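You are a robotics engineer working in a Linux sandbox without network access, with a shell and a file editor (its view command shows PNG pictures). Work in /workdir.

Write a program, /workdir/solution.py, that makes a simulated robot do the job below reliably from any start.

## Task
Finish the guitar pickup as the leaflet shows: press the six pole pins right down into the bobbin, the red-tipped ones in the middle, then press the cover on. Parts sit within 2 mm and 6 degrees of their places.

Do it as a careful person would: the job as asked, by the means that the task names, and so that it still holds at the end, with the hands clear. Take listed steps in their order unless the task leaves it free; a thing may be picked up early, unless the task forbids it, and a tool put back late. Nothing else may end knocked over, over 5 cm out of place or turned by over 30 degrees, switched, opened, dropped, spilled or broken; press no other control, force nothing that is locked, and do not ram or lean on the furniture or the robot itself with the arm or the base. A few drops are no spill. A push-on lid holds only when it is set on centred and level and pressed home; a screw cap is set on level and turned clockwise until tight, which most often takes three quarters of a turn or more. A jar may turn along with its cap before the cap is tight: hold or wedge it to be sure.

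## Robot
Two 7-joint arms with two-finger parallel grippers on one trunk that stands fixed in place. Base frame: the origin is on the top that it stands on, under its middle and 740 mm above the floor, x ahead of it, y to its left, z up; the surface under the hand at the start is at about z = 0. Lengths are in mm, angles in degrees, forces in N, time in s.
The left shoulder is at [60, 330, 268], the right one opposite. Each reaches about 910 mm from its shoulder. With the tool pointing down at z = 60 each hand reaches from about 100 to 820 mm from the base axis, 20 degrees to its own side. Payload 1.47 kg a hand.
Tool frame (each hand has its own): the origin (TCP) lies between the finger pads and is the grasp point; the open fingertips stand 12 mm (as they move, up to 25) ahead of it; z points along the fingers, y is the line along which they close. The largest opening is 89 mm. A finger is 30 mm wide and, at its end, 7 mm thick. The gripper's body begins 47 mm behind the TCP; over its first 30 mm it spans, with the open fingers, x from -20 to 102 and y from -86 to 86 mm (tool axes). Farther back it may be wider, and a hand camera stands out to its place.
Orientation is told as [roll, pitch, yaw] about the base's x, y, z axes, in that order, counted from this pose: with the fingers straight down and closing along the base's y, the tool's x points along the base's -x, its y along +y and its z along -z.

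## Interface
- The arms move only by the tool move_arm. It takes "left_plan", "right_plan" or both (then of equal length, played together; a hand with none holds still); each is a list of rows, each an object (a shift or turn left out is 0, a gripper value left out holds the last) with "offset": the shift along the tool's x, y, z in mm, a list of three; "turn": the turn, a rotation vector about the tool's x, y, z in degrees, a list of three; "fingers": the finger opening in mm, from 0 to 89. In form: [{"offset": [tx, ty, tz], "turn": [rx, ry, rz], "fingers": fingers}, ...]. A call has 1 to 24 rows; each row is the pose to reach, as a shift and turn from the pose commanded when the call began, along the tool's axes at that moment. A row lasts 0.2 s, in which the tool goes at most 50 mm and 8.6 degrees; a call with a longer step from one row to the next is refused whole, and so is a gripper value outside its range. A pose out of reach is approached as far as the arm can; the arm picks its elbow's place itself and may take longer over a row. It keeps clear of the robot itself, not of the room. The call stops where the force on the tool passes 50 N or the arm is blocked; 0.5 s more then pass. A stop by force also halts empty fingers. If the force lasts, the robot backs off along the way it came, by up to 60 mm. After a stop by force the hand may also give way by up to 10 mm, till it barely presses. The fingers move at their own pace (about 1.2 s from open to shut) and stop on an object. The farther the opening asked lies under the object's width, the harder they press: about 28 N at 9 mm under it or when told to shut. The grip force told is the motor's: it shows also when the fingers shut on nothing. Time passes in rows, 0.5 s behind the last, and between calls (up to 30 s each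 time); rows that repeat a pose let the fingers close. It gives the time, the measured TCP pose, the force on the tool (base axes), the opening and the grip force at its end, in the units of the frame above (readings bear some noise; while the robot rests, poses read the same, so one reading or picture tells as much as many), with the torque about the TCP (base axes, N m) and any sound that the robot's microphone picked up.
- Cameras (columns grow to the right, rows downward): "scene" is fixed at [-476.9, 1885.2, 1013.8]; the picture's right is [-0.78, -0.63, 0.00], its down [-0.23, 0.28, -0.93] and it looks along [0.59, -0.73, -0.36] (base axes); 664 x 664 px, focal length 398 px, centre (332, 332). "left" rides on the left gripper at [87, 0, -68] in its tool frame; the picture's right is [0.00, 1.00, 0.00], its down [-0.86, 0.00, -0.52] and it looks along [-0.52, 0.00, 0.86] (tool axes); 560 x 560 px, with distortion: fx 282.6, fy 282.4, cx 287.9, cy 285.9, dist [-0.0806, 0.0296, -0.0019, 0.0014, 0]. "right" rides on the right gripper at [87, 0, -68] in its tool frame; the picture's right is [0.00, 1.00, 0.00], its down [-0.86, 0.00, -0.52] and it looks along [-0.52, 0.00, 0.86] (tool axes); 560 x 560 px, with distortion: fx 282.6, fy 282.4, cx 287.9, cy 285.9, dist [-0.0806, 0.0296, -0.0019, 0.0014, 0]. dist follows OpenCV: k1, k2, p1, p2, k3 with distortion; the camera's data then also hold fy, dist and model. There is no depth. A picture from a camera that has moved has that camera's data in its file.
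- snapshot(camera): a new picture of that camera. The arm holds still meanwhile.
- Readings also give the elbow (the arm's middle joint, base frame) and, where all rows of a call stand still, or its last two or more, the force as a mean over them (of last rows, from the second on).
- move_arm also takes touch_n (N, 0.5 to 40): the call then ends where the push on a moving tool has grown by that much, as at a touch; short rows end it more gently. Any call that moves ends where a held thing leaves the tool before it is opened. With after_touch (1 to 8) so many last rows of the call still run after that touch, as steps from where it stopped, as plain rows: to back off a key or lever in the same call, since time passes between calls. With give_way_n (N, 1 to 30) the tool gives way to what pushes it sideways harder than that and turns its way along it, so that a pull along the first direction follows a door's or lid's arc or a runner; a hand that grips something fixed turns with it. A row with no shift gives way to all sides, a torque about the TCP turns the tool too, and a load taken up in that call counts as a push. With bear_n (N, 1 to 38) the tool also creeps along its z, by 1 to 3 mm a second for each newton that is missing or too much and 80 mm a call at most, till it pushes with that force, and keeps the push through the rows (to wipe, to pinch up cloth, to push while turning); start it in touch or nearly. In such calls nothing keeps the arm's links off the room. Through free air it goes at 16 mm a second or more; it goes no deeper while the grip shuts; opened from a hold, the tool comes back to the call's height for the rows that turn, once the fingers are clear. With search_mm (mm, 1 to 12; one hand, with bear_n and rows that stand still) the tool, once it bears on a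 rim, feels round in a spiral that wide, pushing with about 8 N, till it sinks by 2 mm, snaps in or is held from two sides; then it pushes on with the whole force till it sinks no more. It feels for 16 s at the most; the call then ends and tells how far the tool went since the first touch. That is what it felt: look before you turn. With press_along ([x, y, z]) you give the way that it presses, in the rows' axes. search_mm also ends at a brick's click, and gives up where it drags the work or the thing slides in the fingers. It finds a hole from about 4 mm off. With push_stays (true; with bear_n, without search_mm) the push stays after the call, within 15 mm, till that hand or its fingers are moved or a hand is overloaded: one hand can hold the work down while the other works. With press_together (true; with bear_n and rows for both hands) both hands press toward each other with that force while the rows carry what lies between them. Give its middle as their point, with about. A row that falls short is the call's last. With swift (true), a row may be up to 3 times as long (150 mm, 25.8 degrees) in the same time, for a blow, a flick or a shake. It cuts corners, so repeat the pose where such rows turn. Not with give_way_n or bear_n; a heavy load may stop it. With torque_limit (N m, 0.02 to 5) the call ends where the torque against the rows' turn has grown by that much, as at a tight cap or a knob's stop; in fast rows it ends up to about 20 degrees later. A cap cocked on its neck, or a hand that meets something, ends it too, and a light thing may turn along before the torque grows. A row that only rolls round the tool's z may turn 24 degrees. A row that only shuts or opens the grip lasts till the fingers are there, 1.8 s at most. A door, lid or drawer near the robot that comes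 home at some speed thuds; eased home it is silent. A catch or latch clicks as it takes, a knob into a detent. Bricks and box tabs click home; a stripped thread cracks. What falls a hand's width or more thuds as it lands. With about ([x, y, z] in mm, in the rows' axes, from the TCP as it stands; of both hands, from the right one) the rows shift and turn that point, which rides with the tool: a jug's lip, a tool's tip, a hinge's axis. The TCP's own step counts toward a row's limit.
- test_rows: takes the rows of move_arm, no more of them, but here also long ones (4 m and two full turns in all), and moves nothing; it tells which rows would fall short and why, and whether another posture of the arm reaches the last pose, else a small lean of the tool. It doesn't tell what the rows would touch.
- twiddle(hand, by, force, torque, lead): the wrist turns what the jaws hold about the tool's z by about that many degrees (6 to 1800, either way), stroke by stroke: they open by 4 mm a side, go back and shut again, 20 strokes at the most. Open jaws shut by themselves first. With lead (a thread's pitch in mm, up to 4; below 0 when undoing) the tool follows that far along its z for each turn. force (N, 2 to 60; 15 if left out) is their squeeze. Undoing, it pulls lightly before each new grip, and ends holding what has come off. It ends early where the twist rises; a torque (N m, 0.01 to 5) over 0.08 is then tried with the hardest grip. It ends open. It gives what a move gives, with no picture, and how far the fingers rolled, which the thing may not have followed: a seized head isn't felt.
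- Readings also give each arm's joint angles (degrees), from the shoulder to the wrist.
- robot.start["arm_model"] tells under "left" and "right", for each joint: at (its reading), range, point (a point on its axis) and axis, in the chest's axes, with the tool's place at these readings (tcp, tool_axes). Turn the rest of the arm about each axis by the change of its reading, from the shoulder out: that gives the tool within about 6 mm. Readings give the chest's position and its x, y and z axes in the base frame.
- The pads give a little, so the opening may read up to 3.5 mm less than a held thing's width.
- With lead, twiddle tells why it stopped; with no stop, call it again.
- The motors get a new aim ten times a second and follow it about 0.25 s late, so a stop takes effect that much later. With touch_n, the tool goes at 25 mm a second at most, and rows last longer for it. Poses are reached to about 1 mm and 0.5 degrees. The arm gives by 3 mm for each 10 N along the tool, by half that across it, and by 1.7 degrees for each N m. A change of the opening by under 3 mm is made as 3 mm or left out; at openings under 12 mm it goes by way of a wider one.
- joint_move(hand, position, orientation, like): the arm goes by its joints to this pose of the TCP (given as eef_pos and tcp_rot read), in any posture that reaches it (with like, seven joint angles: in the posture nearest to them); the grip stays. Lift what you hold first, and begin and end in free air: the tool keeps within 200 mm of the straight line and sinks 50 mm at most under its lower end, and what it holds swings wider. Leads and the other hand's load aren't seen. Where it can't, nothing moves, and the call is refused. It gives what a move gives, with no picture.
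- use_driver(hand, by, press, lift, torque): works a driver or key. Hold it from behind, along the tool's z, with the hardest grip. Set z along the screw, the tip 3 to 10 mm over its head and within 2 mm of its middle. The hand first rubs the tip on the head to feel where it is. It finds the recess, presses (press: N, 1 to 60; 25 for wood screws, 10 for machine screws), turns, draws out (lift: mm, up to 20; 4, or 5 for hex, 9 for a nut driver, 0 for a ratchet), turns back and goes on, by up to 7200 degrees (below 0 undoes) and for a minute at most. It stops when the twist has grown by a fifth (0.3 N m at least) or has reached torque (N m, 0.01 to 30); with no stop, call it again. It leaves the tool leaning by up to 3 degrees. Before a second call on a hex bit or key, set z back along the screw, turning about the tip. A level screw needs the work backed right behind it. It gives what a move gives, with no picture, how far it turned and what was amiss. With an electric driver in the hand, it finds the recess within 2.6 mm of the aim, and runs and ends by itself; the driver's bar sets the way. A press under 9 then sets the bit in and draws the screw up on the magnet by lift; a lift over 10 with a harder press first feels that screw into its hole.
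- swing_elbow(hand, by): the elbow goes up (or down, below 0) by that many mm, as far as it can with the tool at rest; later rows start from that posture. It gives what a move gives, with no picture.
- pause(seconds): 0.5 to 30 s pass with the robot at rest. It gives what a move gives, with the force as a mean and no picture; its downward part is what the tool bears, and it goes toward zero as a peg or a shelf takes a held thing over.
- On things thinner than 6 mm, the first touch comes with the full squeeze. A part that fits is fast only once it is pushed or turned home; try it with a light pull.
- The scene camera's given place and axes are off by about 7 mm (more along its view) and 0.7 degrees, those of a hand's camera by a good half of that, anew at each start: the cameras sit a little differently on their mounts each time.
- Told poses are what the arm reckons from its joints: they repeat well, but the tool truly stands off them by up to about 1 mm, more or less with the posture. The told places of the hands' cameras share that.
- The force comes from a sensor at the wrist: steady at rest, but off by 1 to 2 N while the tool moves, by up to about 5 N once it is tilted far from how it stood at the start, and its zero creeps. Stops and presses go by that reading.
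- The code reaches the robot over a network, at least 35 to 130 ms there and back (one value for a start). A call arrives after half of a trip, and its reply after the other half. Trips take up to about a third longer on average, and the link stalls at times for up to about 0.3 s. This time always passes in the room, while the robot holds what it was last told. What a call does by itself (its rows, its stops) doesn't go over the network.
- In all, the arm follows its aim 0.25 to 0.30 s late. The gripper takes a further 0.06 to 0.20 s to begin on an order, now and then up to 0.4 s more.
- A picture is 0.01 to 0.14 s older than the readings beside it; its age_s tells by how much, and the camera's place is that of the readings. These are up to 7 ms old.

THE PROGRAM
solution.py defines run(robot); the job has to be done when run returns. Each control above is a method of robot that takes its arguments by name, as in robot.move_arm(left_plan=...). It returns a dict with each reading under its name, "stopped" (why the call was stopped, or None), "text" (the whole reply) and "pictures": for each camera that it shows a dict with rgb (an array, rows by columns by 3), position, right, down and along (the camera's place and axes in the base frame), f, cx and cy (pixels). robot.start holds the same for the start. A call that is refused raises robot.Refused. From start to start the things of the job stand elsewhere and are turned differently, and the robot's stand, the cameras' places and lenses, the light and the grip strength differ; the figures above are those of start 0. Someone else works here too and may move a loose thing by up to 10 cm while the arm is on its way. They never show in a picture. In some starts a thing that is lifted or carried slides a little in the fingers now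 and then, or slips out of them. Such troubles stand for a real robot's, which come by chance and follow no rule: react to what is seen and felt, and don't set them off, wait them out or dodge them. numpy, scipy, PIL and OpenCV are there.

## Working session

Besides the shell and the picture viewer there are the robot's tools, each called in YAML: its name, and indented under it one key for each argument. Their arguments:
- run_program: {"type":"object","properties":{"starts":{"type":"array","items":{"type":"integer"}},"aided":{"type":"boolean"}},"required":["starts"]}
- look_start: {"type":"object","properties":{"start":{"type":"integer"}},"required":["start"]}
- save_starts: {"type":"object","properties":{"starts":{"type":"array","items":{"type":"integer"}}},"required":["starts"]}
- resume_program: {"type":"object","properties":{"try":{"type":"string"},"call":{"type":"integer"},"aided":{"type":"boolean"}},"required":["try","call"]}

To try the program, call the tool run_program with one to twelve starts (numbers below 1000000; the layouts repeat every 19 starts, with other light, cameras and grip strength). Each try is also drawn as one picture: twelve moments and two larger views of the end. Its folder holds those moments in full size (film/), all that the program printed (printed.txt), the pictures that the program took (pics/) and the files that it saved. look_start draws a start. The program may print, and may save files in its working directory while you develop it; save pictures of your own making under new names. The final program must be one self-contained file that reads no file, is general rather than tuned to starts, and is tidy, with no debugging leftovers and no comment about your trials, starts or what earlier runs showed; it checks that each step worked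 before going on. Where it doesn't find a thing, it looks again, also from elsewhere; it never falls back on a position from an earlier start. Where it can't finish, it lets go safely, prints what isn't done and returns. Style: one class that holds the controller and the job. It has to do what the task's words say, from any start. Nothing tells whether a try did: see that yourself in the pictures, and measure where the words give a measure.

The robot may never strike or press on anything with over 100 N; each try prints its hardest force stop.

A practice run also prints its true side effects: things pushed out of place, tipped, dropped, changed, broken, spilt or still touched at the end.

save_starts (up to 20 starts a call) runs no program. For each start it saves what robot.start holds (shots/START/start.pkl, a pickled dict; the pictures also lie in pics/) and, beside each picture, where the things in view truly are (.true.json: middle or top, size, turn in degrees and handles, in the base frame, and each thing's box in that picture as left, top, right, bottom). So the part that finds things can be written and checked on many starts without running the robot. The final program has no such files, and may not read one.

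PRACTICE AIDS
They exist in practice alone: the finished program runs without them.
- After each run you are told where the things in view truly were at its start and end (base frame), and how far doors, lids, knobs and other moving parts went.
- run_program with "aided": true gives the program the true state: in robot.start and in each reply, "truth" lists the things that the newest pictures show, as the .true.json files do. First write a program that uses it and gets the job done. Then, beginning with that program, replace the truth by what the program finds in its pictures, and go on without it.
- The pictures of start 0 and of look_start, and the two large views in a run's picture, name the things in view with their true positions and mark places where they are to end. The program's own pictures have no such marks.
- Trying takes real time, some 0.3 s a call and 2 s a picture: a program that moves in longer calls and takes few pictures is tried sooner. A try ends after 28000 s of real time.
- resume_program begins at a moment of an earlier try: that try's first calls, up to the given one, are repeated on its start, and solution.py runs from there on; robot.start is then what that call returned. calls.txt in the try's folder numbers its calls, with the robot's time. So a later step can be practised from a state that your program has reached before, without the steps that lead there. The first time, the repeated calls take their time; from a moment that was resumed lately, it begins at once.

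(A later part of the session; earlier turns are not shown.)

```bash
cd /workdir; wc -l src/*.py; cat src/a_head.py src/b_geo.py src/c_see.py
```

```text
   67 src/a_head.py
   39 src/b_geo.py
  110 src/c_see.py
  258 src/d_find.py
  289 src/e_arm.py
  202 src/f_look.py
  138 src/g_grasp.py
  310 src/h_job.py
   77 src/z_debug.py
 1490 total
"""Finish a guitar pickup: press six pole pins into the bobbin, then press the cover on.

Lengths are in mm, angles in degrees and forces in N, all in the robot's base frame.
A step that doesn't work raises RuntimeError; the job then looks at the scene anew.
"""
from contextlib import suppress
from itertools import chain, product
from types import SimpleNamespace as Thing

import cv2
import numpy as np
from scipy.ndimage import binary_fill_holes
from scipy.optimize import least_squares
from scipy.spatial.transform import Rotation

UP = np.array([0.0, 0.0, 1.0])
DOWN = np.diag([-1.0, 1.0, -1.0])           # tool axes with the fingers straight down
HANDS = ("left", "right")
FEET = {"left": (60, 330), "right": (60, -330), "mast": (0, 0)}
FINGER_ROW = 310                            # the fingers hide the picture from this row on
SAFE = 110.0                                # height of the fingertips on the way between places
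LEAN = 68.0                                 # tilt of the hand that takes a lying pin by its end
LEAN_YAW = 80.0                             # where it leans to: left, over the bare table
PARK = np.array([24.0, -51, -43, 132, -32, 90, -127])    # joints of an idle arm: out of the other's way
TIP = 24.3                                  # fingertips ahead of the TCP, jaws nearly shut

BOARD = np.array([380.0, 170.0, 10.0])      # length, width and height of the parts
BLOCK = np.array([130.0, 70.0, 22.0])
BOBBIN = np.array([84.0, 22.0, 15.0])
HOLDER = np.array([70.0, 64.0, 8.0])
COVER = np.array([72.0, 20.0, 14.0])
COVER_HOME = 48.5                           # height of its top when it is pressed on
LEAFLET_WIDTH, LEAFLET_LEAN = 420.0, 59.0
PIN_WIDTH = 6.0
PIN_LENGTH = {"plain": 17.0, "red": 19.0}
BEVELS = (0.88, 0.33)                       # of a pin's lower and upper end
HOLDER_DEPTH = 5.0                          # of the holes that the pins stand in
HOLES = 10.4 * (np.arange(6) - 2.5)         # along the bobbin and the cover
ORDER = [(2, "red"), (3, "red"), (1, "plain"), (4, "plain"), (0, "plain"), (5, "plain")]
GREEN = np.array([-0.27, -0.06])            # tints (red over green, blue over both) in white light
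STEEL = np.array([0.03, -0.06])


class PickupJob:
    """Controller of both arms and the job itself."""

    def __init__(self, robot):
        self.robot, self.now = robot, robot.start
        self.model = robot.start["arm_model"]
        self.chest = np.array(robot.start["chest position"])
        self.mounts = {hand: np.zeros(6) for hand in HANDS}
        self.first_views = {hand: (self.develop(hand, robot.start["pictures"][hand]), *self.pose(hand))
                            for hand in HANDS}
        self.casts = {hand: np.zeros(2, np.float32) for hand in HANDS}
        self.calibrated, self.parked = set(), set()
        self.board = self.holder = self.block = self.cover = self.leaflet = None
        self.shapes = {}
        self.loose = []                         # pins seen lying or standing about
        self.tried = []                         # places where a pin couldn't be had
        self.laid = []                          # spots where the part at work has been laid down
        self.shoved = np.zeros(3)               # how far the block has been slid
        self.held = self.last_place = None      # the part in hand; where it was last put
        self.aim = np.zeros(3)                  # how far from where they are seen the holes are felt
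        self.filled, self.covered = [False] * len(HOLES), False
        self.to_do, self.cover_home = list(ORDER), False
        self.setbacks, self.chance = 0, np.random.default_rng(0)

    # ------------------------------------------------------------------ geometry

    @staticmethod
    def turn(vector):
        return cv2.Rodrigues(np.radians(np.asarray(vector, float)))[0]

    @staticmethod
    def angles(rot):
        return Rotation.from_matrix(rot).as_rotvec(degrees=True)

    @staticmethod
    def heading(vector):
        return np.degrees(np.arctan2(vector[1], vector[0]))

    @staticmethod
    def apart(one, other):
        """The level distance between places."""
        return np.linalg.norm(np.subtract(one[..., :2], other[..., :2]), axis=-1)

    def attitude(self, yaw, tilt=0.0):
        """Tool axes; a positive tilt raises the camera's side of the hand."""
        return self.turn(UP * yaw) @ DOWN @ self.turn([0, tilt, 0])

    def stance(self, rot):
        """The yaw and tilt of some tool axes."""
        return np.array([self.heading(rot[:, 1]) - 90, np.degrees(np.arcsin(rot[2, 0]))])

    def box(self, place, top, yaw, size, padding=0.0, **more):
        """An upright box, given by the middle of its top face."""
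        return Thing(top=np.array([place[0], place[1], top]), yaw=yaw, axes=self.turn(UP * yaw),
                     size=np.array(size, float), padding=padding, **more)

    @staticmethod
    def outside(box, points, flat=False):
        """Distance of points from a box (flat: from its outline), below zero inside it."""
        beyond = np.abs((points - box.top) @ box.axes + UP * box.size[2] / 2) - box.size / 2
        beyond = beyond[..., :2] if flat else beyond
        return np.linalg.norm(np.maximum(beyond, 0), axis=-1) + np.minimum(beyond.max(-1), 0) - box.padding

    # ------------------------------------------------------------------ pictures

    def develop(self, hand, picture):
        """A picture as log brightness and two tints, with its camera's data."""
        red, green, blue = np.log(picture["rgb"].astype(np.float32) + 4).transpose(2, 0, 1)
        left, _, right = np.linalg.svd(np.array([picture[k] for k in ("right", "down", "along")]).T)
        return Thing(hand=hand, position=np.array(picture["position"]), axes=left @ right,
                     image=np.dstack([(red + green + blue) / 3, red - green, blue - (red + green) / 2]),
                     focal=np.array([picture["f"], picture["fy"]]), dist=picture["dist"],
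                     centre=np.array([picture["cx"], picture["cy"]]))

    def camera(self, view):
        """Place and axes of a view's camera, corrected for how it sits on its mount."""
        mount = self.mounts[view.hand]
        return view.position + view.axes @ mount[:3], view.axes @ self.turn(mount[3:])

    def eye(self, hand):
        """Where a hand's camera sits, in the tool frame."""
        view, position, rot = self.first_views[hand]
        return (self.camera(view)[0] - position) @ rot

    def project(self, view, points):
        position, axes = self.camera(view)
        ray = (points - position) @ axes
        x, y = np.moveaxis(np.clip(ray[..., :2] / np.maximum(ray[..., 2:], 1), -1.5, 1.5), -1, 0)
        k1, k2, p1, p2 = view.dist[:4]
        r2 = x * x + y * y
        gain = 1 + k1 * r2 + k2 * r2 * r2 + 2 * p1 * y + 2 * p2 * x
        return np.stack([x * gain + p2 * r2, y * gain + p1 * r2], -1) * view.focal + view.centre

    def sample(self, view, points):
        """Brightness, redness, blueness and visibility at a 2-D array of points in space."""
        pixels = self.project(view, points).astype(np.float32)
        values = cv2.remap(view.image, pixels, None, cv2.INTER_LINEAR, borderMode=cv2.BORDER_REPLICATE)
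        seen = ((pixels > 1) & (pixels < [view.image.shape[1] - 2, FINGER_ROW])).all(-1)
        cast = self.casts[view.hand]
        return Thing(light=values[..., 0], red=values[..., 1] - cast[0], blue=values[..., 2] - cast[1],
                     seen=seen, points=points)

    def plan(self, view, centre, axes, size, step):
        """The picture redrawn to scale on the plane through centre along the first two axes."""
        u, v = np.meshgrid(*(np.arange(-round(s / 2 / step), round(s / 2 / step) + 1) * step for s in size))
        sheet = self.sample(view, centre + u[..., None] * axes[:, 0] + v[..., None] * axes[:, 1])
        sheet.step = step
        return sheet

    @staticmethod
    def morph(mask, operation, pixels):
        disc = cv2.getStructuringElement(cv2.MORPH_ELLIPSE, (pixels, pixels))
        return cv2.morphologyEx(mask.astype(np.uint8), operation, disc).astype(bool)

    @staticmethod
    def patches(mask, least):
        """The connected parts of a mask with at least so many pixels, the largest first."""
        _, labels, stats, _ = cv2.connectedComponentsWithStats(mask.astype(np.uint8), connectivity=4)
        areas = stats[1:, cv2.CC_STAT_AREA]
        return [labels == i + 1 for i in np.argsort(-areas) if areas[i] >= least]

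    def enclose(self, points, height):
        """The smallest box round some level points, with its first axis along the longer side."""
        place, (length, width), yaw = cv2.minAreaRect(points[:, :2].astype(np.float32))
        if length < width:
            length, width, yaw = width, length, yaw + 90
        return self.box(place, points[0, 2], yaw, [length, width, height])

    def fit_edges(self, view, box, tint, inset=0.25):
        """Move a box until its top edges lie where tint(sample) falls most steeply; None if they don't."""
        for reach in (7.0, 2.5):
            half = box.size[:2] / 2 - inset
            spots, normals = [], []
            for axis, sign in product((0, 1), (-1, 1)):
                normal, side = sign * np.eye(3)[axis], np.eye(3)[1 - axis]
                for along in np.linspace(-0.8, 0.8, 14) * half[1 - axis]:
                    spots.append(box.axes @ (normal * half[axis] + side * along))
                    normals.append(box.axes @ normal)
            spots, normals = np.array(spots), np.array(normals)
            steps = np.arange(-reach - 3, reach + 3.1, 0.25)
            strip = self.sample(view, box.top + spots[:, None] + normals[:, None] * steps[:, None])
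            fall = -np.gradient(cv2.GaussianBlur(tint(strip), (13, 1), 2), axis=1)
            peak = np.where(np.abs(steps) <= reach, fall, -np.inf).argmax(1)
            weight = np.maximum(fall, 0) * (np.abs(steps - steps[peak, None]) <= 2)
            good = strip.seen.all(1) & (weight.sum(1) > 0.06)
            if good.reshape(4, -1).sum(1).min() < 4:
                return None
            found = (weight @ steps)[good] / weight[good].sum(1)
            by_turn, by_scale = np.radians(np.cross(spots, normals)[:, 2]), (spots * normals).sum(1) / 50
            model = np.c_[normals[:, :2], by_turn, by_scale][good]
            fit = least_squares(lambda x: model @ x - found, np.zeros(4), loss="cauchy", f_scale=reach / 8)
            box = self.box(box.top[:2] + fit.x[:2], box.top[2], box.yaw + fit.x[2], box.size)
        box.scale = 1 + fit.x[3] / 50
        return box if np.median(np.abs(fit.fun)) < 0.8 else None

    def find_holes(self, view, top, axes, reach):
        """The best row of six dark holes near top on a plane: its score and the holes' places."""
        step = 0.25
        sheet = self.plan(view, top, axes, (64 + 2 * reach, 12 + 2 * reach), step)
        light = np.exp(sheet.light)
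        u, v = np.meshgrid(np.arange(-124, 125) * step, np.arange(-20, 21) * step)
        row = np.clip(np.hypot(np.abs(u[..., None] - HOLES).min(-1), v) - 2.8, 0, 1).astype(np.float32)
        _, score, _, corner = cv2.minMaxLoc(cv2.matchTemplate(light, row, cv2.TM_CCOEFF_NORMED))
        single = cv2.matchTemplate(light, row[:, :41], cv2.TM_CCOEFF_NORMED)
        holes = []
        for along in HOLES:
            left, above = (max(0, round(c) - 8) for c in (corner[0] + (along - HOLES[0]) / step, corner[1]))
            window = single[above:above + 17, left:left + 17]
            weight = np.maximum(window - window.max() + 0.05, 0)
            places = sheet.points[above + 20:, left + 20:][:window.shape[0], :window.shape[1]]
            holes.append(np.tensordot(weight, places, 2) / weight.sum())
        return score * sheet.seen.all(), np.array(holes)
```

```bash
cd /workdir; cat src/d_find.py
```

```text
    # ------------------------------------------------------------------ finding things

    @staticmethod
    def steeliness(sheet):
        """A tint that is the same on the green mat and on wood, but higher on steel and red."""
        return 0.56 * sheet.red + 0.83 * sheet.blue

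    @staticmethod
    def stand_out(values, allowed, blur, pixels):
        """How far each allowed pixel rises over surroundings that are so many pixels wide and high."""
        values = cv2.GaussianBlur(values, (0, 0), blur)
        oval = cv2.getStructuringElement(cv2.MORPH_ELLIPSE, pixels)
        floor = cv2.dilate(cv2.erode(np.where(allowed, values, np.float32(9)), oval), oval)
        return np.where(allowed, values - floor, 0)

    def table_plan(self, view, height, step):
        """What a view shows of the level plane at that height."""
        position, _ = self.camera(view)
        span = min(2.0 * (position[2] - height), 800)
        return self.plan(view, np.array([*position[:2], height]), np.eye(3), (span, span), step)

    def in_sight(self, view, sheet):
        """Where a plan shows the table or what lies on it, not the robot's feet or the leaflet."""
        free = sheet.seen.copy()
        for foot in FEET.values():
            free &= np.linalg.norm(sheet.points[..., :2] - foot, axis=-1) > 110
        if self.leaflet:
            eye, ends = ((p - self.leaflet.top) @ self.leaflet.axes for p in (self.camera(view)[0], sheet.points))
            share = (eye[2] - 8) / np.maximum(eye[2] - ends[..., 2], 1e-6)
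            free &= (share > 1) | (np.abs(eye[0] + (ends[..., 0] - eye[0]) * share) > self.leaflet.size[0] / 2)
        return free

    def find_board(self, view):
        sheet = self.table_plan(view, BOARD[2], 1.0)
        green = self.morph(sheet.seen & (sheet.red < -0.13) & (sheet.blue < 0.07), cv2.MORPH_OPEN, 9)
        parts = self.patches(green, 1500)
        if not parts:
            return None
        green = np.any(parts, axis=0)
        self.casts[view.hand] += 0.7 * (np.median([sheet.red[green], sheet.blue[green]], axis=1) - GREEN)
        rough = self.enclose(sheet.points[green], BOARD[2])
        if np.abs(rough.size - BOARD).max() > 25:
            return None
        rough = self.box(rough.top, BOARD[2], rough.yaw % 180, BOARD)
        return self.fit_edges(view, rough, lambda strip: -strip.red, inset=2.0)

    def find_block(self, view):
        """The blue block under the bobbin, to a few mm."""
        sheet = self.table_plan(view, BOARD[2] + BLOCK[2], 1.0)
        blue = cv2.GaussianBlur(self.steeliness(sheet), (0, 0), 1.2) > -0.1
        blue &= (sheet.red < 0.08) & self.in_sight(view, sheet)
        parts = self.patches(self.morph(blue, cv2.MORPH_OPEN, 15), 3000)
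        found = [self.enclose(sheet.points[part], BLOCK[2]) for part in parts]
        found = [box for box in found if (np.abs(box.size - BLOCK - [6, 6, 0]) < 16).all()]
        if not found:
            return None
        best = min(found, key=lambda box: self.outside(self.board, box.top, flat=True))
        return self.box(best.top, best.top[2], best.yaw, BLOCK)

    def find_leaflet(self, view):
        """The leaflet as a slab that leans back from its foot, with its third axis out of its face."""
        sheet = self.table_plan(view, 0.0, 2.0)
        beyond = sheet.seen & (self.outside(self.board, sheet.points) > 4) & (sheet.points[..., 0] > self.board.top[0])
        beyond &= ~self.covered_by(view, sheet, self.block, 5)
        pale = np.where(beyond, np.clip(self.steeliness(sheet), -0.25, -0.1), 0).astype(np.float32)
        pale -= beyond * pale[beyond].mean()
        best = (100.0, None)
        for yaw in range(-130, -49, 2):
            axes = self.turn(UP * yaw) @ self.turn([LEAFLET_LEAN, 0, 0])
            rim = np.zeros((281, 281), np.float32)
            for grow, value in ((14, -1), (0, 1), (-14, 0)):
                corners = np.array([(-1, 0), (1, 0), (1.08, 1), (-1.08, 1)]) * [LEAFLET_WIDTH / 2 + grow, 50]
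                corners = (corners - [[0, grow], [0, grow], [0, 0], [0, 0]]) @ self.turn(UP * yaw)[:2, :2].T
                cv2.fillConvexPoly(rim, (corners / 2 + 140).round().astype(np.int32), value)
            _, score, _, (column, row) = cv2.minMaxLoc(cv2.filter2D(pale, -1, rim, borderType=cv2.BORDER_CONSTANT))
            if score > best[0]:
                best = (score, Thing(top=sheet.points[row, column] + 160 * axes[:, 1], axes=axes, padding=0.0,
                                     size=np.array([LEAFLET_WIDTH + 28, 340, 150])))
        return best[1]

    def find_cover(self, view):
        """The outline of the cream cover, to a few mm; upside down it shows only a bright rim."""
        sheet = self.table_plan(view, BOARD[2] + COVER[2] / 2, 1.0)
        off_colour = cv2.GaussianBlur(np.hypot(sheet.red - 0.04, 0.4 * (sheet.blue + 0.2)), (0, 0), 1)
        cream = cv2.GaussianBlur(sheet.light, (0, 0), 0.7) - 4 * np.minimum(off_colour, 0.25)
        seen, best = self.in_sight(view, sheet), (0.25 - 0.01 * self.setbacks, None)
        for level in np.arange(cream.max(), np.median(cream[sheet.seen]), -0.06):
            bright = binary_fill_holes(seen & (off_colour < 0.2) & (cream > level))
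            for part in self.patches(self.morph(bright, cv2.MORPH_OPEN, 7), 700):
                box = self.enclose(sheet.points[part], COVER[2])
                if 65 < box.size[0] < 94 and 10 < box.size[1] < 36 and part.sum() > 0.8 * box.size[:2].prod():
                    rim, around = (part ^ self.morph(part, way, 5) for way in (cv2.MORPH_ERODE, cv2.MORPH_DILATE))
                    contrast = cream[rim].mean() - cream[around].mean()
                    if contrast > best[0] and seen[around].all() and np.median(off_colour[rim]) < 0.125:
                        best = (contrast, box)
        return best[1]

    def lift_to(self, view, points, height):
        """Slide points along their lines of sight to another height."""
        eye = self.camera(view)[0]
        return eye + (points - eye) * (eye[2] - height) / (eye[2] - points[..., 2:])

    def covered_by(self, view, sheet, box, margin):
        """Where a plan shows a box, grown by a margin."""
        corners = box.top + (np.array(list(product((-0.5, 0.5), (-0.5, 0.5), (-1, 0))))
                             * (box.size + [2 * margin, 2 * margin, 0])) @ box.axes.T
        origin = sheet.points[0, 0]
        pixels = (self.lift_to(view, corners, origin[2]) - origin)[:, :2] / sheet.step
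        hull = cv2.convexHull(pixels.round().astype(np.int32))
        return cv2.fillConvexPoly(np.zeros(sheet.seen.shape, np.uint8), hull, 1) > 0

    def clear_of_parts(self, view, sheet):
        """Where a plan shows neither the bobbin nor the cover, nor anything off the table."""
        flange = self.box(self.block.top, self.block.top[2] + 3, self.block.yaw, [*BOBBIN[:2], 3])
        coil = self.box(self.block.top, self.block.top[2] + PIN_LENGTH["red"], self.block.yaw, [66, 15, 19])
        parts = [self.covered_by(view, sheet, box, 1.2) for box in (flange, coil, self.cover) if box]
        return self.in_sight(view, sheet) & ~np.any(parts, axis=0)

    def find_pins(self, view):
        """All loose pins that a view shows, as boxes with their kind and how they lie."""
        step = 0.5
        sheet = self.table_plan(view, BOARD[2] + PIN_WIDTH / 2, step)
        free = self.clear_of_parts(view, sheet) & ~self.covered_by(view, sheet, self.block, 1.0)
        rise = self.stand_out(self.steeliness(sheet), free, 0.7 / step, (25, 25))
        pins = []
        for part in self.patches(self.morph(rise > 0.075, cv2.MORPH_OPEN, 5), 50):
            core = self.morph(part, cv2.MORPH_DILATE, 5) & (rise > 0.55 * np.percentile(rise[part], 70))
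            pins.append(self.read_pin(view, sheet, self.patches(core, 1)[0]))
        pins = list(filter(None, pins))
        for pin in filter(None, self.pins_at_block(view)):
            if all(other.standing or self.apart(pin.top, other.top) > 4 for other in pins):
                pins = [pin, *(other for other in pins if self.apart(pin.top, other.top) > 6)]
        return pins

    def matches(self, sheet, values, shapes, least):
        """Masks of the places where values from 0 to 1 fill one of some flat boxes but not its rim."""
        scores = []
        for shape in shapes:
            beyond = self.outside(shape, sheet.points[:41, :41] - sheet.points[20, 20], flat=True)
            inner, rim = np.clip(0.5 - beyond / sheet.step, 0, 1), (beyond > 0) & (beyond < 2.5)
            kernel = inner / inner.sum() - 0.5 * rim / rim.sum()
            scores.append(cv2.filter2D(values.astype(np.float32), -1, kernel, borderType=cv2.BORDER_CONSTANT))
        best, choice = np.max(scores, 0), np.argmax(scores, 0)
        while best.max() > least:
            spot = np.unravel_index(best.argmax(), best.shape)
            beyond = self.outside(shapes[choice[spot]], sheet.points - sheet.points[spot], flat=True)
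            best[beyond < 2.5] = 0
            yield beyond < 0

    def pins_at_block(self, view):
        """Pins on the block or in its shade, in a close view: grey bars or discs, thicker than the leads."""
        eye = self.camera(view)[0]
        if self.outside(self.block, eye, flat=True) > 30 or eye[2] > 245:
            return []
        sheet = self.plan(view, self.block.top - UP * 8, np.eye(3), (180, 180), 0.7)
        cool = sheet.blue - sheet.red + 0.1
        yellow = np.minimum(-2 * sheet.blue - 0.8 * sheet.red - 0.2, 0.9 - 2 * sheet.red)
        colour = np.maximum(cv2.GaussianBlur(np.dstack([cool, yellow]), (0, 0), 1).max(2), 0)
        free = self.clear_of_parts(view, sheet) & ~self.covered_by(view, sheet, self.holder, 0)
        fade = self.stand_out(-colour, free, 0.3, (19, 19))
        grey = np.clip(3 * fade / np.maximum(fade + colour, 0.25) - 1.3, 0, 1)
        bars = [self.box([0, 0], 0, yaw, [17.5, PIN_WIDTH, 0]) for yaw in range(0, 180, 5)]
        parts = list(self.matches(sheet, grey, bars, 0.58 - 0.01 * self.setbacks))
        taken = self.morph(np.any([*parts, ~free], axis=0), cv2.MORPH_DILATE, 5)
        grey *= self.covered_by(view, sheet, self.block, 0) & ~taken
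        parts += self.matches(sheet, grey, [self.box([0, 0], 0, 0, [0, 0, 0], padding=3.3)], 0.75)
        return [self.read_pin(view, sheet, part) for part in parts]

    def read_pin(self, view, sheet, part):
        """The pin that a patch of a plan shows, or None where it isn't one."""
        points, tints = sheet.points[part], np.c_[sheet.red[part], sheet.blue[part]]
        capped = tints @ [1, 0.45] > 0.19
        kind = "red" if capped.sum() * sheet.step ** 2 > 3.5 else "plain"
        middle = points.mean(0)
        along, across = np.linalg.svd(points - middle, full_matrices=False)[2][:2]
        ends = np.percentile((points - middle) @ along, [1, 99])
        length, width = np.ptp(ends) + 0.5, np.std((points - middle) @ across) * 12 ** 0.5
        if not 2.8 < width < 9 or length > 27:
            return None
        if length < 12:
            shade = np.median(sheet.light[self.morph(part, cv2.MORPH_DILATE, 25)]) - np.median(sheet.light[part])
            empty_hole = kind == "plain" and shade > 0.27
            return None if empty_hole else self.standing_pin(view, middle, kind)
        if capped.all() or np.abs(np.median(tints[~capped], axis=0) - STEEL).max() > 0.19:
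            return None
        if kind == "red" and (points[capped].mean(0) - middle) @ along < 0:
            along, ends = -along, -ends
        middle = self.come_to_rest(view, middle + np.outer(ends.mean() + np.array([-3, 3]), along), PIN_WIDTH / 2)
        return self.box(middle, middle[2] + PIN_WIDTH / 2, self.heading(along),
                        [PIN_LENGTH[kind], PIN_WIDTH, PIN_WIDTH], kind=kind, standing=False, pointed=kind == "red")

    def standing_pin(self, view, spot, kind):
        """The pin whose top a round spot is: in the holder, or on its end."""
        top = self.lift_to(view, spot, self.holder.top[2] - HOLDER_DEPTH + PIN_LENGTH[kind])
        if not self.in_holder(top):
            top = self.come_to_rest(view, spot, PIN_LENGTH[kind])
        return self.box(top, top[2], self.holder.yaw, [PIN_WIDTH, PIN_WIDTH, PIN_LENGTH[kind]],
                        kind=kind, standing=True)

    def bluntness(self, view, end, outward):
        """Above zero if a close view shows a pin's blunt upper end, below if its tapered lower end."""
        step, arc = 0.1, np.radians(np.linspace(-60, 60, 25))
        sheet = self.plan(view, end + UP * 2, np.c_[np.cross(UP, outward), UP], (14, 15), step)
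        edges = np.abs(np.gradient(cv2.GaussianBlur(np.exp(sheet.light / 2), (0, 0), 2, sigmaY=1), axis=0))

        def strength(radius, rise):
            kernel = np.zeros((45, 61), np.float32)
            rows, columns = (np.array([rise + radius * np.cos(arc), 3 + radius * np.sin(arc)]) / step).round()
            kernel[rows.astype(int), columns.astype(int)] = 1
            return cv2.matchTemplate(edges, kernel, cv2.TM_CCORR)

        tapered, blunt = (np.minimum(strength(3 - bevel, 0), strength(3, 1.1 * bevel)).max() for bevel in BEVELS)
        return np.log(blunt / tapered)

    def hole_light(self, view, index):
        """How much brighter than the bobbin one of its holes is."""
        sheet = self.plan(view, self.hole(index) + UP * 2, self.block.axes, (6, 14), 0.5)
        light = np.exp(sheet.light + np.maximum(sheet.red, 0) / 2)
        return np.log(light[10:19, 2:11].mean() / np.median(np.r_[light[:3], light[-3:]]))

    def stray_on_bobbin(self, view):
        """Whether something bright lies on the black bobbin beside its holes."""
        sheet = self.plan(view, self.bobbin().top + UP * 4, self.block.axes, (64, 16), 0.5)
        bare = np.all([self.apart(sheet.points, self.hole(index)) > 4.4 for index, _ in ORDER], axis=0)
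        return bool(self.patches(self.stand_out(sheet.light, bare, 1.0, (41, 3)) > 0.25, 50))

    def cover_is_on(self, view):
        """Whether the cream cover hides the black bobbin all along both sides of its holes."""
        sheet = self.plan(view, self.bobbin().top + UP * 4, self.block.axes, (56, 60), 1.0)
        cream = sheet.light > np.median(sheet.light[np.r_[:8, -8:0]])
        return min(cream[rows].any(0).mean() for rows in (slice(23, 27), slice(34, 38))) > 0.9

    def come_to_rest(self, view, points, height):
        """Where the middle of some points on a part lies, which are so high over what the part rests on."""
        levels = [box.top[2] for box in self.stands()
                  if self.outside(box, self.lift_to(view, points, box.top[2] + height), flat=True).min() < 0]
        return self.lift_to(view, np.atleast_2d(points).mean(0), max(levels, default=0.0) + height)

    def holder_holes(self):
        return self.holder.top + np.array(list(product((-24, 0, 24), (-16, 16), [0]))) @ self.holder.axes.T

    def in_holder(self, place):
        return self.apart(self.holder_holes(), place).min() < 4

    def bobbin(self):
        return self.box(self.block.top, self.block.top[2] + BOBBIN[2], self.block.yaw, BOBBIN)

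    def hole(self, index):
        return self.bobbin().top + HOLES[index] * self.block.axes[:, 0]

    def stands(self):
        """The things that others may rest on."""
        return [self.board, self.holder, self.block, self.bobbin()]

    def floor(self, place):
        """The height of what a thing at this place rests on."""
        return max((box.top[2] for box in self.stands() if self.outside(box, place, flat=True) < 1), default=0.0)
```

```bash
cd /workdir; cat src/e_arm.py
```

```text
    # ------------------------------------------------------------------ the arms' reach and room

    def linkage(self, hand, joints):
        """Tool place, tool axes, joint axes and joint places for these joint angles."""
        model = self.model[hand]
        rot, shift, axes, points = np.eye(3), self.chest, [], []
        for axis, point, by in zip(np.array(model["axis"]), np.array(model["point"]), joints - model["at"]):
            axes.append(rot @ axis)
            points.append(rot @ point + shift)
            step = self.turn(axis * by)
            shift, rot = shift + rot @ (point - step @ point), rot @ step
        return rot @ model["tcp"] + shift, rot @ np.array(model["tool_axes"]).T, np.array(axes), np.array(points)

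    def strain(self, hand, joints):
        """How awkward a posture is, the slope of that, and its least room to a joint limit."""
        low, high = np.array(self.model[hand]["range"]).T
        excess = np.maximum(0, joints - high + 22) - np.maximum(0, low + 22 - joints)
        weight = np.array([0, 0, 1 / 60, 0, 1 / 200, 0, 0]) ** 2
        return (excess @ excess / 64 + weight @ joints ** 2, excess / 64 + weight * joints,
                min((joints - low).min(), (high - joints).min()))

    def solve(self, hand, position, rot, joints):
        """Inverse kinematics that spends the spare joint on keeping off the limits."""
        for count in range(50):
            reached, axes_now, axes, points = self.linkage(hand, joints)
            miss = np.r_[(position - reached) / 300, np.radians(self.angles(rot @ axes_now.T))]
            jacobian = np.vstack([np.cross(axes, reached - points).T / 300, axes.T])
            step = np.degrees(jacobian.T @ np.linalg.solve(jacobian @ jacobian.T + 1e-4 * np.eye(6), miss))
            if count < 40:
                spare = np.linalg.svd(jacobian)[2][-1]
                near, far = (self.strain(hand, q)[1] @ spare for q in (joints, joints + spare))
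                step -= 0.7 * spare * np.clip(near / max(far - near, 3e-4), -8, 8)
            joints = joints + step * min(1, 20 / max(np.abs(step).max(), 1e-9))
            if np.abs(step).max() < 0.1:
                break
        strain, _, room = self.strain(hand, joints)
        return strain if room > 4 and np.linalg.norm(miss) < 0.004 else np.inf, joints

    def posture(self, hand, position, rot):
        """The strain (infinite if out of reach) and joint angles of an easy posture for a pose."""
        side = 1 if hand == "left" else -1
        bearing = -side * self.heading(position - 247 * rot[:, 2] - self.chest - self.model[hand]["point"][0])
        roll = (bearing + side * self.stance(rot)[0]) % 360 - 180
        best = (np.inf, None)
        for swing in (0, -50, 50):
            start = np.array([bearing - swing, 0, swing, 130, 0, 50, roll])
            best = min(best, self.solve(hand, position, rot, start), key=lambda found: found[0])
            if best[0] < 2:
                break
        return best

    def trouble(self, hand, position, rot):
        """The strain of coming down to a pose from above; close to its own body, the robot is asked."""
        places = (position, self.raised(position, rot))
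        strain = max(self.posture(hand, place, rot)[0] for place in places)
        if strain < np.inf and self.room(position, rot, 30, self.columns()) < 55:
            if any("no clear posture" in self.rehearse(hand, [(place, rot)]) for place in places):
                return np.inf
        return strain

    @staticmethod
    def fingertip(opening):
        """How far the fingertips stand ahead of the TCP; they swing back as the jaws open."""
        return TIP - 63 + np.sqrt(63 ** 2 - max(opening / 2 - 7.5, 0) ** 2)

    def hand_shape(self, opening):
        """Points on the surface of the hand, in the tool frame."""
        key = round(opening)
        if key not in self.shapes:
            tip, pad = self.fingertip(key), key / 2
            fingers = [((-15, pad, tip - 32), (15, pad + 7.2, tip), 3),
                       ((-8.5, pad + 7.2, tip - 32), (8.5, pad + 13.5, tip - 7.5), 4),
                       ((-15, pad, -47), (15, pad + 28, tip - 32), 10)]
            body = [((-20, 0, -77), (102, 86, -47), 20), ((-35, 0, -110), (115, 45, -77), 25),
                    ((-55, 0, -290), (50, 50, -90), 25)]
            half = []
            for low, high, step in fingers + body:
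                grid = np.array(list(product(*(np.linspace(a, b, int((b - a) / step) + 2) for a, b in zip(low, high)))))
                half.append(grid[((grid == low) | (grid == high)).any(1)])
            self.shapes[key] = np.vstack([np.vstack(half), np.vstack(half) * [1, -1, 1]])
        return self.shapes[key]

    def room(self, position, rot, opening, boxes):
        """The least distance between the hand and some boxes."""
        points = position + self.hand_shape(opening) @ rot.T
        return min((self.outside(box, points).min() for box in boxes if box), default=np.inf)

    def columns(self):
        return [self.box(foot, 350, 0, [0, 0, 350], padding=56) for foot in FEET.values()]

    def hindrances(self):
        """The tall things that the hands keep away from."""
        return [self.leaflet, *self.columns()]

    def obstacles(self, floor):
        """All that rises over a floor; beside the holder, every hole of it counts as taken."""
        rack = [self.box(hole, hole[2] - HOLDER_DEPTH + PIN_LENGTH["red"], self.holder.yaw, [6.5, 6.5, 14])
                for hole in self.holder_holes() if floor < hole[2] - 1]
        boxes = [*self.stands(), *rack, *self.loose, self.cover, *self.hindrances()]
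        return [box for box in boxes if box and box.top[2] > floor + 1]

    # ------------------------------------------------------------------ moving

    def pose(self, hand):
        rot = Rotation.from_euler("xyz", self.now[hand + "_tcp_rot"], degrees=True).as_matrix()
        return np.array(self.now[hand + "_eef_pos"]), rot @ DOWN

    def opening(self, hand):
        return self.now[hand + "_opening"]

    def check_hold(self):
        if self.held and abs(self.opening(self.held.hand) - self.held.width) > 3:
            name, self.held = self.held.name, None
            raise RuntimeError(f"the {name} left the fingers")

    def rows_to(self, hand, poses):
        """Rows through some poses, with turns that go on beyond half a circle."""
        (here, axes), rows, last = self.pose(hand), [], np.zeros(3)
        for place, rot in poses:
            short = self.angles(axes.T @ rot)
            long = short * (1 - 360 / max(np.linalg.norm(short), 1e-6))
            last = min(short, long, key=lambda turn: np.linalg.norm(turn - last))
            rows.append({"offset": ((place - here) @ axes).tolist(), "turn": last.tolist()})
        return rows

    def rehearse(self, hand, poses):
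        """What the robot says of a way through some poses, without moving."""
        return self.robot.test_rows(**{hand + "_plan": self.rows_to(hand, poses)})["text"]

    def send(self, hand, rows, **options):
        """Run some rows; whether they were stopped early."""
        self.now = self.robot.move_arm(**{hand + "_plan": rows}, **options)
        if self.held and "held thing left" in (self.now["stopped"] or ""):
            self.now = self.robot.pause(seconds=0.6)
        self.check_hold()
        return bool(self.now["stopped"])

    def go(self, hand, position, rot=None, step=35.0, **options):
        """Move the tool along a straight line; whether it was stopped on the way."""
        while True:
            here, axes = self.pose(hand)
            shift = (position - here) @ axes
            twist = np.zeros(3) if rot is None else self.angles(axes.T @ rot)
            count = int(max(np.linalg.norm(shift) / step, np.linalg.norm(twist) / 7)) + 1
            rows = [{"offset": (shift * (i + 1) / count).tolist(), "turn": (twist * (i + 1) / count).tolist()}
                    for i in range(min(count, 23))]
            stopped = self.send(hand, rows + rows[-1:], **options)
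            if stopped or count <= 23:
                return stopped
            if np.linalg.norm(self.pose(hand)[0] - here) < step and np.linalg.norm(twist) < 7:
                raise RuntimeError("the arm doesn't get there")

    def grip(self, hand, opening):
        if abs(self.opening(hand) - opening) > 1.2:
            self.send(hand, [{"fingers": float(opening)}])

    def bear(self, hand, force, rows, **options):
        """Push straight down with a force, giving way to the sides."""
        down = (-UP @ self.pose(hand)[1]).tolist()
        self.send(hand, [{}] * rows, bear_n=force, press_along=down, **(options or {"give_way_n": 1}))

    def lowest(self, position, rot):
        return (position + self.hand_shape(14) @ rot.T)[:, 2].min()

    def raised(self, position, rot, height=SAFE):
        return position + UP * max(0.0, height - self.lowest(position, rot))

    def lift(self, hand):
        here, rot = self.pose(hand)
        if self.lowest(here, rot) < SAFE - 5:
            self.go(hand, self.raised(here, rot), step=20)

    def swing(self, hand, position, rot, joints):
        orientation = Rotation.from_matrix(rot @ DOWN).as_euler("xyz", degrees=True).tolist()
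        for _ in range(2):
            self.now = self.robot.joint_move(hand=hand, position=position.tolist(), orientation=orientation,
                                             like=joints.tolist())
            self.check_hold()
            if np.linalg.norm(self.pose(hand)[0] - position) < 6:
                return
            if "held thing left" not in (self.now["stopped"] or ""):
                break
        raise RuntimeError("the arm was stopped on its way")

    def way_is_free(self, hand, start, end):
        """Whether the hand stays high, near the straight line and off the leaflet between two postures."""
        shares = np.linspace(0, 1, 10 + int(np.abs(end - start).max() / 8))
        poses = [self.linkage(hand, start + (end - start) * share)[:2] for share in shares]
        first, last = poses[0][0], poses[-1][0]
        line, least = np.linspace(first, last, 30), min(80, self.lowest(*poses[-1]) - 2)
        return all(self.lowest(place, rot) > least and place[2] > min(first[2], last[2]) - 45
                   and np.linalg.norm(line - place, axis=1).min() < 180
                   and self.room(place, rot, 30, [self.leaflet]) > 8 for place, rot in poses[1:-1])

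    def routes(self, hand, position, rot):
        """Lists of poses that lead to a pose: straight, then over stops ever higher and nearer the arm's foot."""
        yield [(position, rot)]
        foot = np.array(FEET[hand])
        for reach, height in ((460, 190), (370, 300), (310, 380)):
            stops = []
            for place, axes in (self.pose(hand), (position, rot)):
                out = place[:2] - foot
                stops.append((np.r_[foot + out * min(1, reach / np.linalg.norm(out)), max(place[2], height)],
                              self.attitude(self.stance(axes)[0])))
            for chosen in (stops[:1], stops[1:], stops):
                yield [*chosen, (position, rot)]

    def cross(self, hand, position, rot, like=None):
        """Go by the joints to a pose in free air, along the first route that is free; whether there was one."""
        self.lift(hand)
        for route in self.routes(hand, position, rot):
            strains, postures = zip(*(self.posture(hand, *pose) for pose in route))
            postures = postures if like is None else (*postures[:-1], like)
            legs = zip((np.array(self.now[hand + "_joint angles"]), *postures), postures)
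            if max(strains) < np.inf and all(self.way_is_free(hand, *leg) for leg in legs):
                with suppress(self.robot.Refused):
                    for pose, joints in zip(route, postures):
                        self.swing(hand, *pose, joints)
                    return True
        return False

    def skim(self, position, rot):
        """The lowest place at or over a given one where the hand and a pin in it are clear of everything."""
        boxes = self.obstacles(0)
        places = [self.raised(position, rot, height) for height in np.arange(40, SAFE + 1, 10)]
        return next((place for place in places if self.room(place, rot, 14, boxes) > 25), places[-1])

    def low_ways(self, hand, position, rot):
        """Lists of poses, a row apart, that lead low over the table to a pose, turning either way round."""
        here, axes = self.pose(hand)
        yaw, tilt = self.stance(rot) - self.stance(axes)
        for turn in sorted((yaw % 360, yaw % 360 - 360), key=abs):
            count = int(max(self.apart(here, position) / 20, np.hypot(turn, tilt) / 7)) + 2
            rots = [self.attitude(*self.stance(axes) + by) for by in np.linspace([0, 0], [turn, tilt], count)]
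            places = np.linspace(here, position, count)
            places[1:-1, 2] = 0
            needs = np.array([self.skim(*pose)[2] for pose in zip(places, rots)])
            places[:, 2] = [(needs - 12 * np.abs(np.arange(count) - row)).max() for row in range(count)]
            yield list(zip(places, rots))

    def can_follow(self, hand, poses):
        """Whether the arm gets through some poses without a change of posture, and off the tall things."""
        joints = np.array(self.now[hand + "_joint angles"])
        for pose in poses:
            strain, joints = self.solve(hand, *pose, joints)
            if strain > 8 or self.room(*pose, 14, self.hindrances()) < 8:
                return False
        return "every row is in reach" in self.rehearse(hand, poses)

    def glide(self, hand, position, rot):
        """Carry a held pin to a pose, or just over it, so low that it can't fall far; whether there was a way."""
        if not self.held or self.held.name == "cover":
            return False
        for way in self.low_ways(hand, position, rot):
            if self.can_follow(hand, [*way[::len(way) // 16 + 1], way[-1], (position, rot)]):
                self.go(hand, way[0][0], step=20)
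                for first in range(0, len(way), 23):
                    if self.send(hand, self.rows_to(hand, way[first:first + 24])):
                        raise RuntimeError("the arm was stopped on its way")
                self.go(hand, self.skim(position, rot), rot, step=20)
                return True
        return False

    def reach(self, hand, position, rot):
        """Park the other arm and go to a pose in free air; whether there was a way."""
        for other in set(HANDS) - self.parked - {hand}:
            if not self.cross(other, *self.linkage(other, PARK)[:2], PARK):
                raise RuntimeError(f"the {other} arm can't be parked")
            self.parked.add(other)
        self.parked.discard(hand)
        return self.cross(hand, position, rot)

    def come_above(self, hand, position, rot):
        if not (self.glide(hand, position, rot) or self.reach(hand, self.raised(position, rot), rot)):
            raise RuntimeError("the arm finds no way to where it is needed")

    def descend(self, hand, position, rot, gap):
        """Come down to a pose that is gap under where the hand stops, feeling for surprises."""
        hover = position + UP * gap
        self.go(hand, self.raised(hover, rot, 78), rot)
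        if self.go(hand, hover, rot, step=5, touch_n=6):
            raise RuntimeError("something is in the way of the hand")

    def feel(self, hand, position, force=2.0):
        """Creep to a place; how far over it the hand touched something (None if it didn't)."""
        if self.go(hand, position, step=1.2, touch_n=force):
            return self.pose(hand)[0][2] - position[2]
        return None
```

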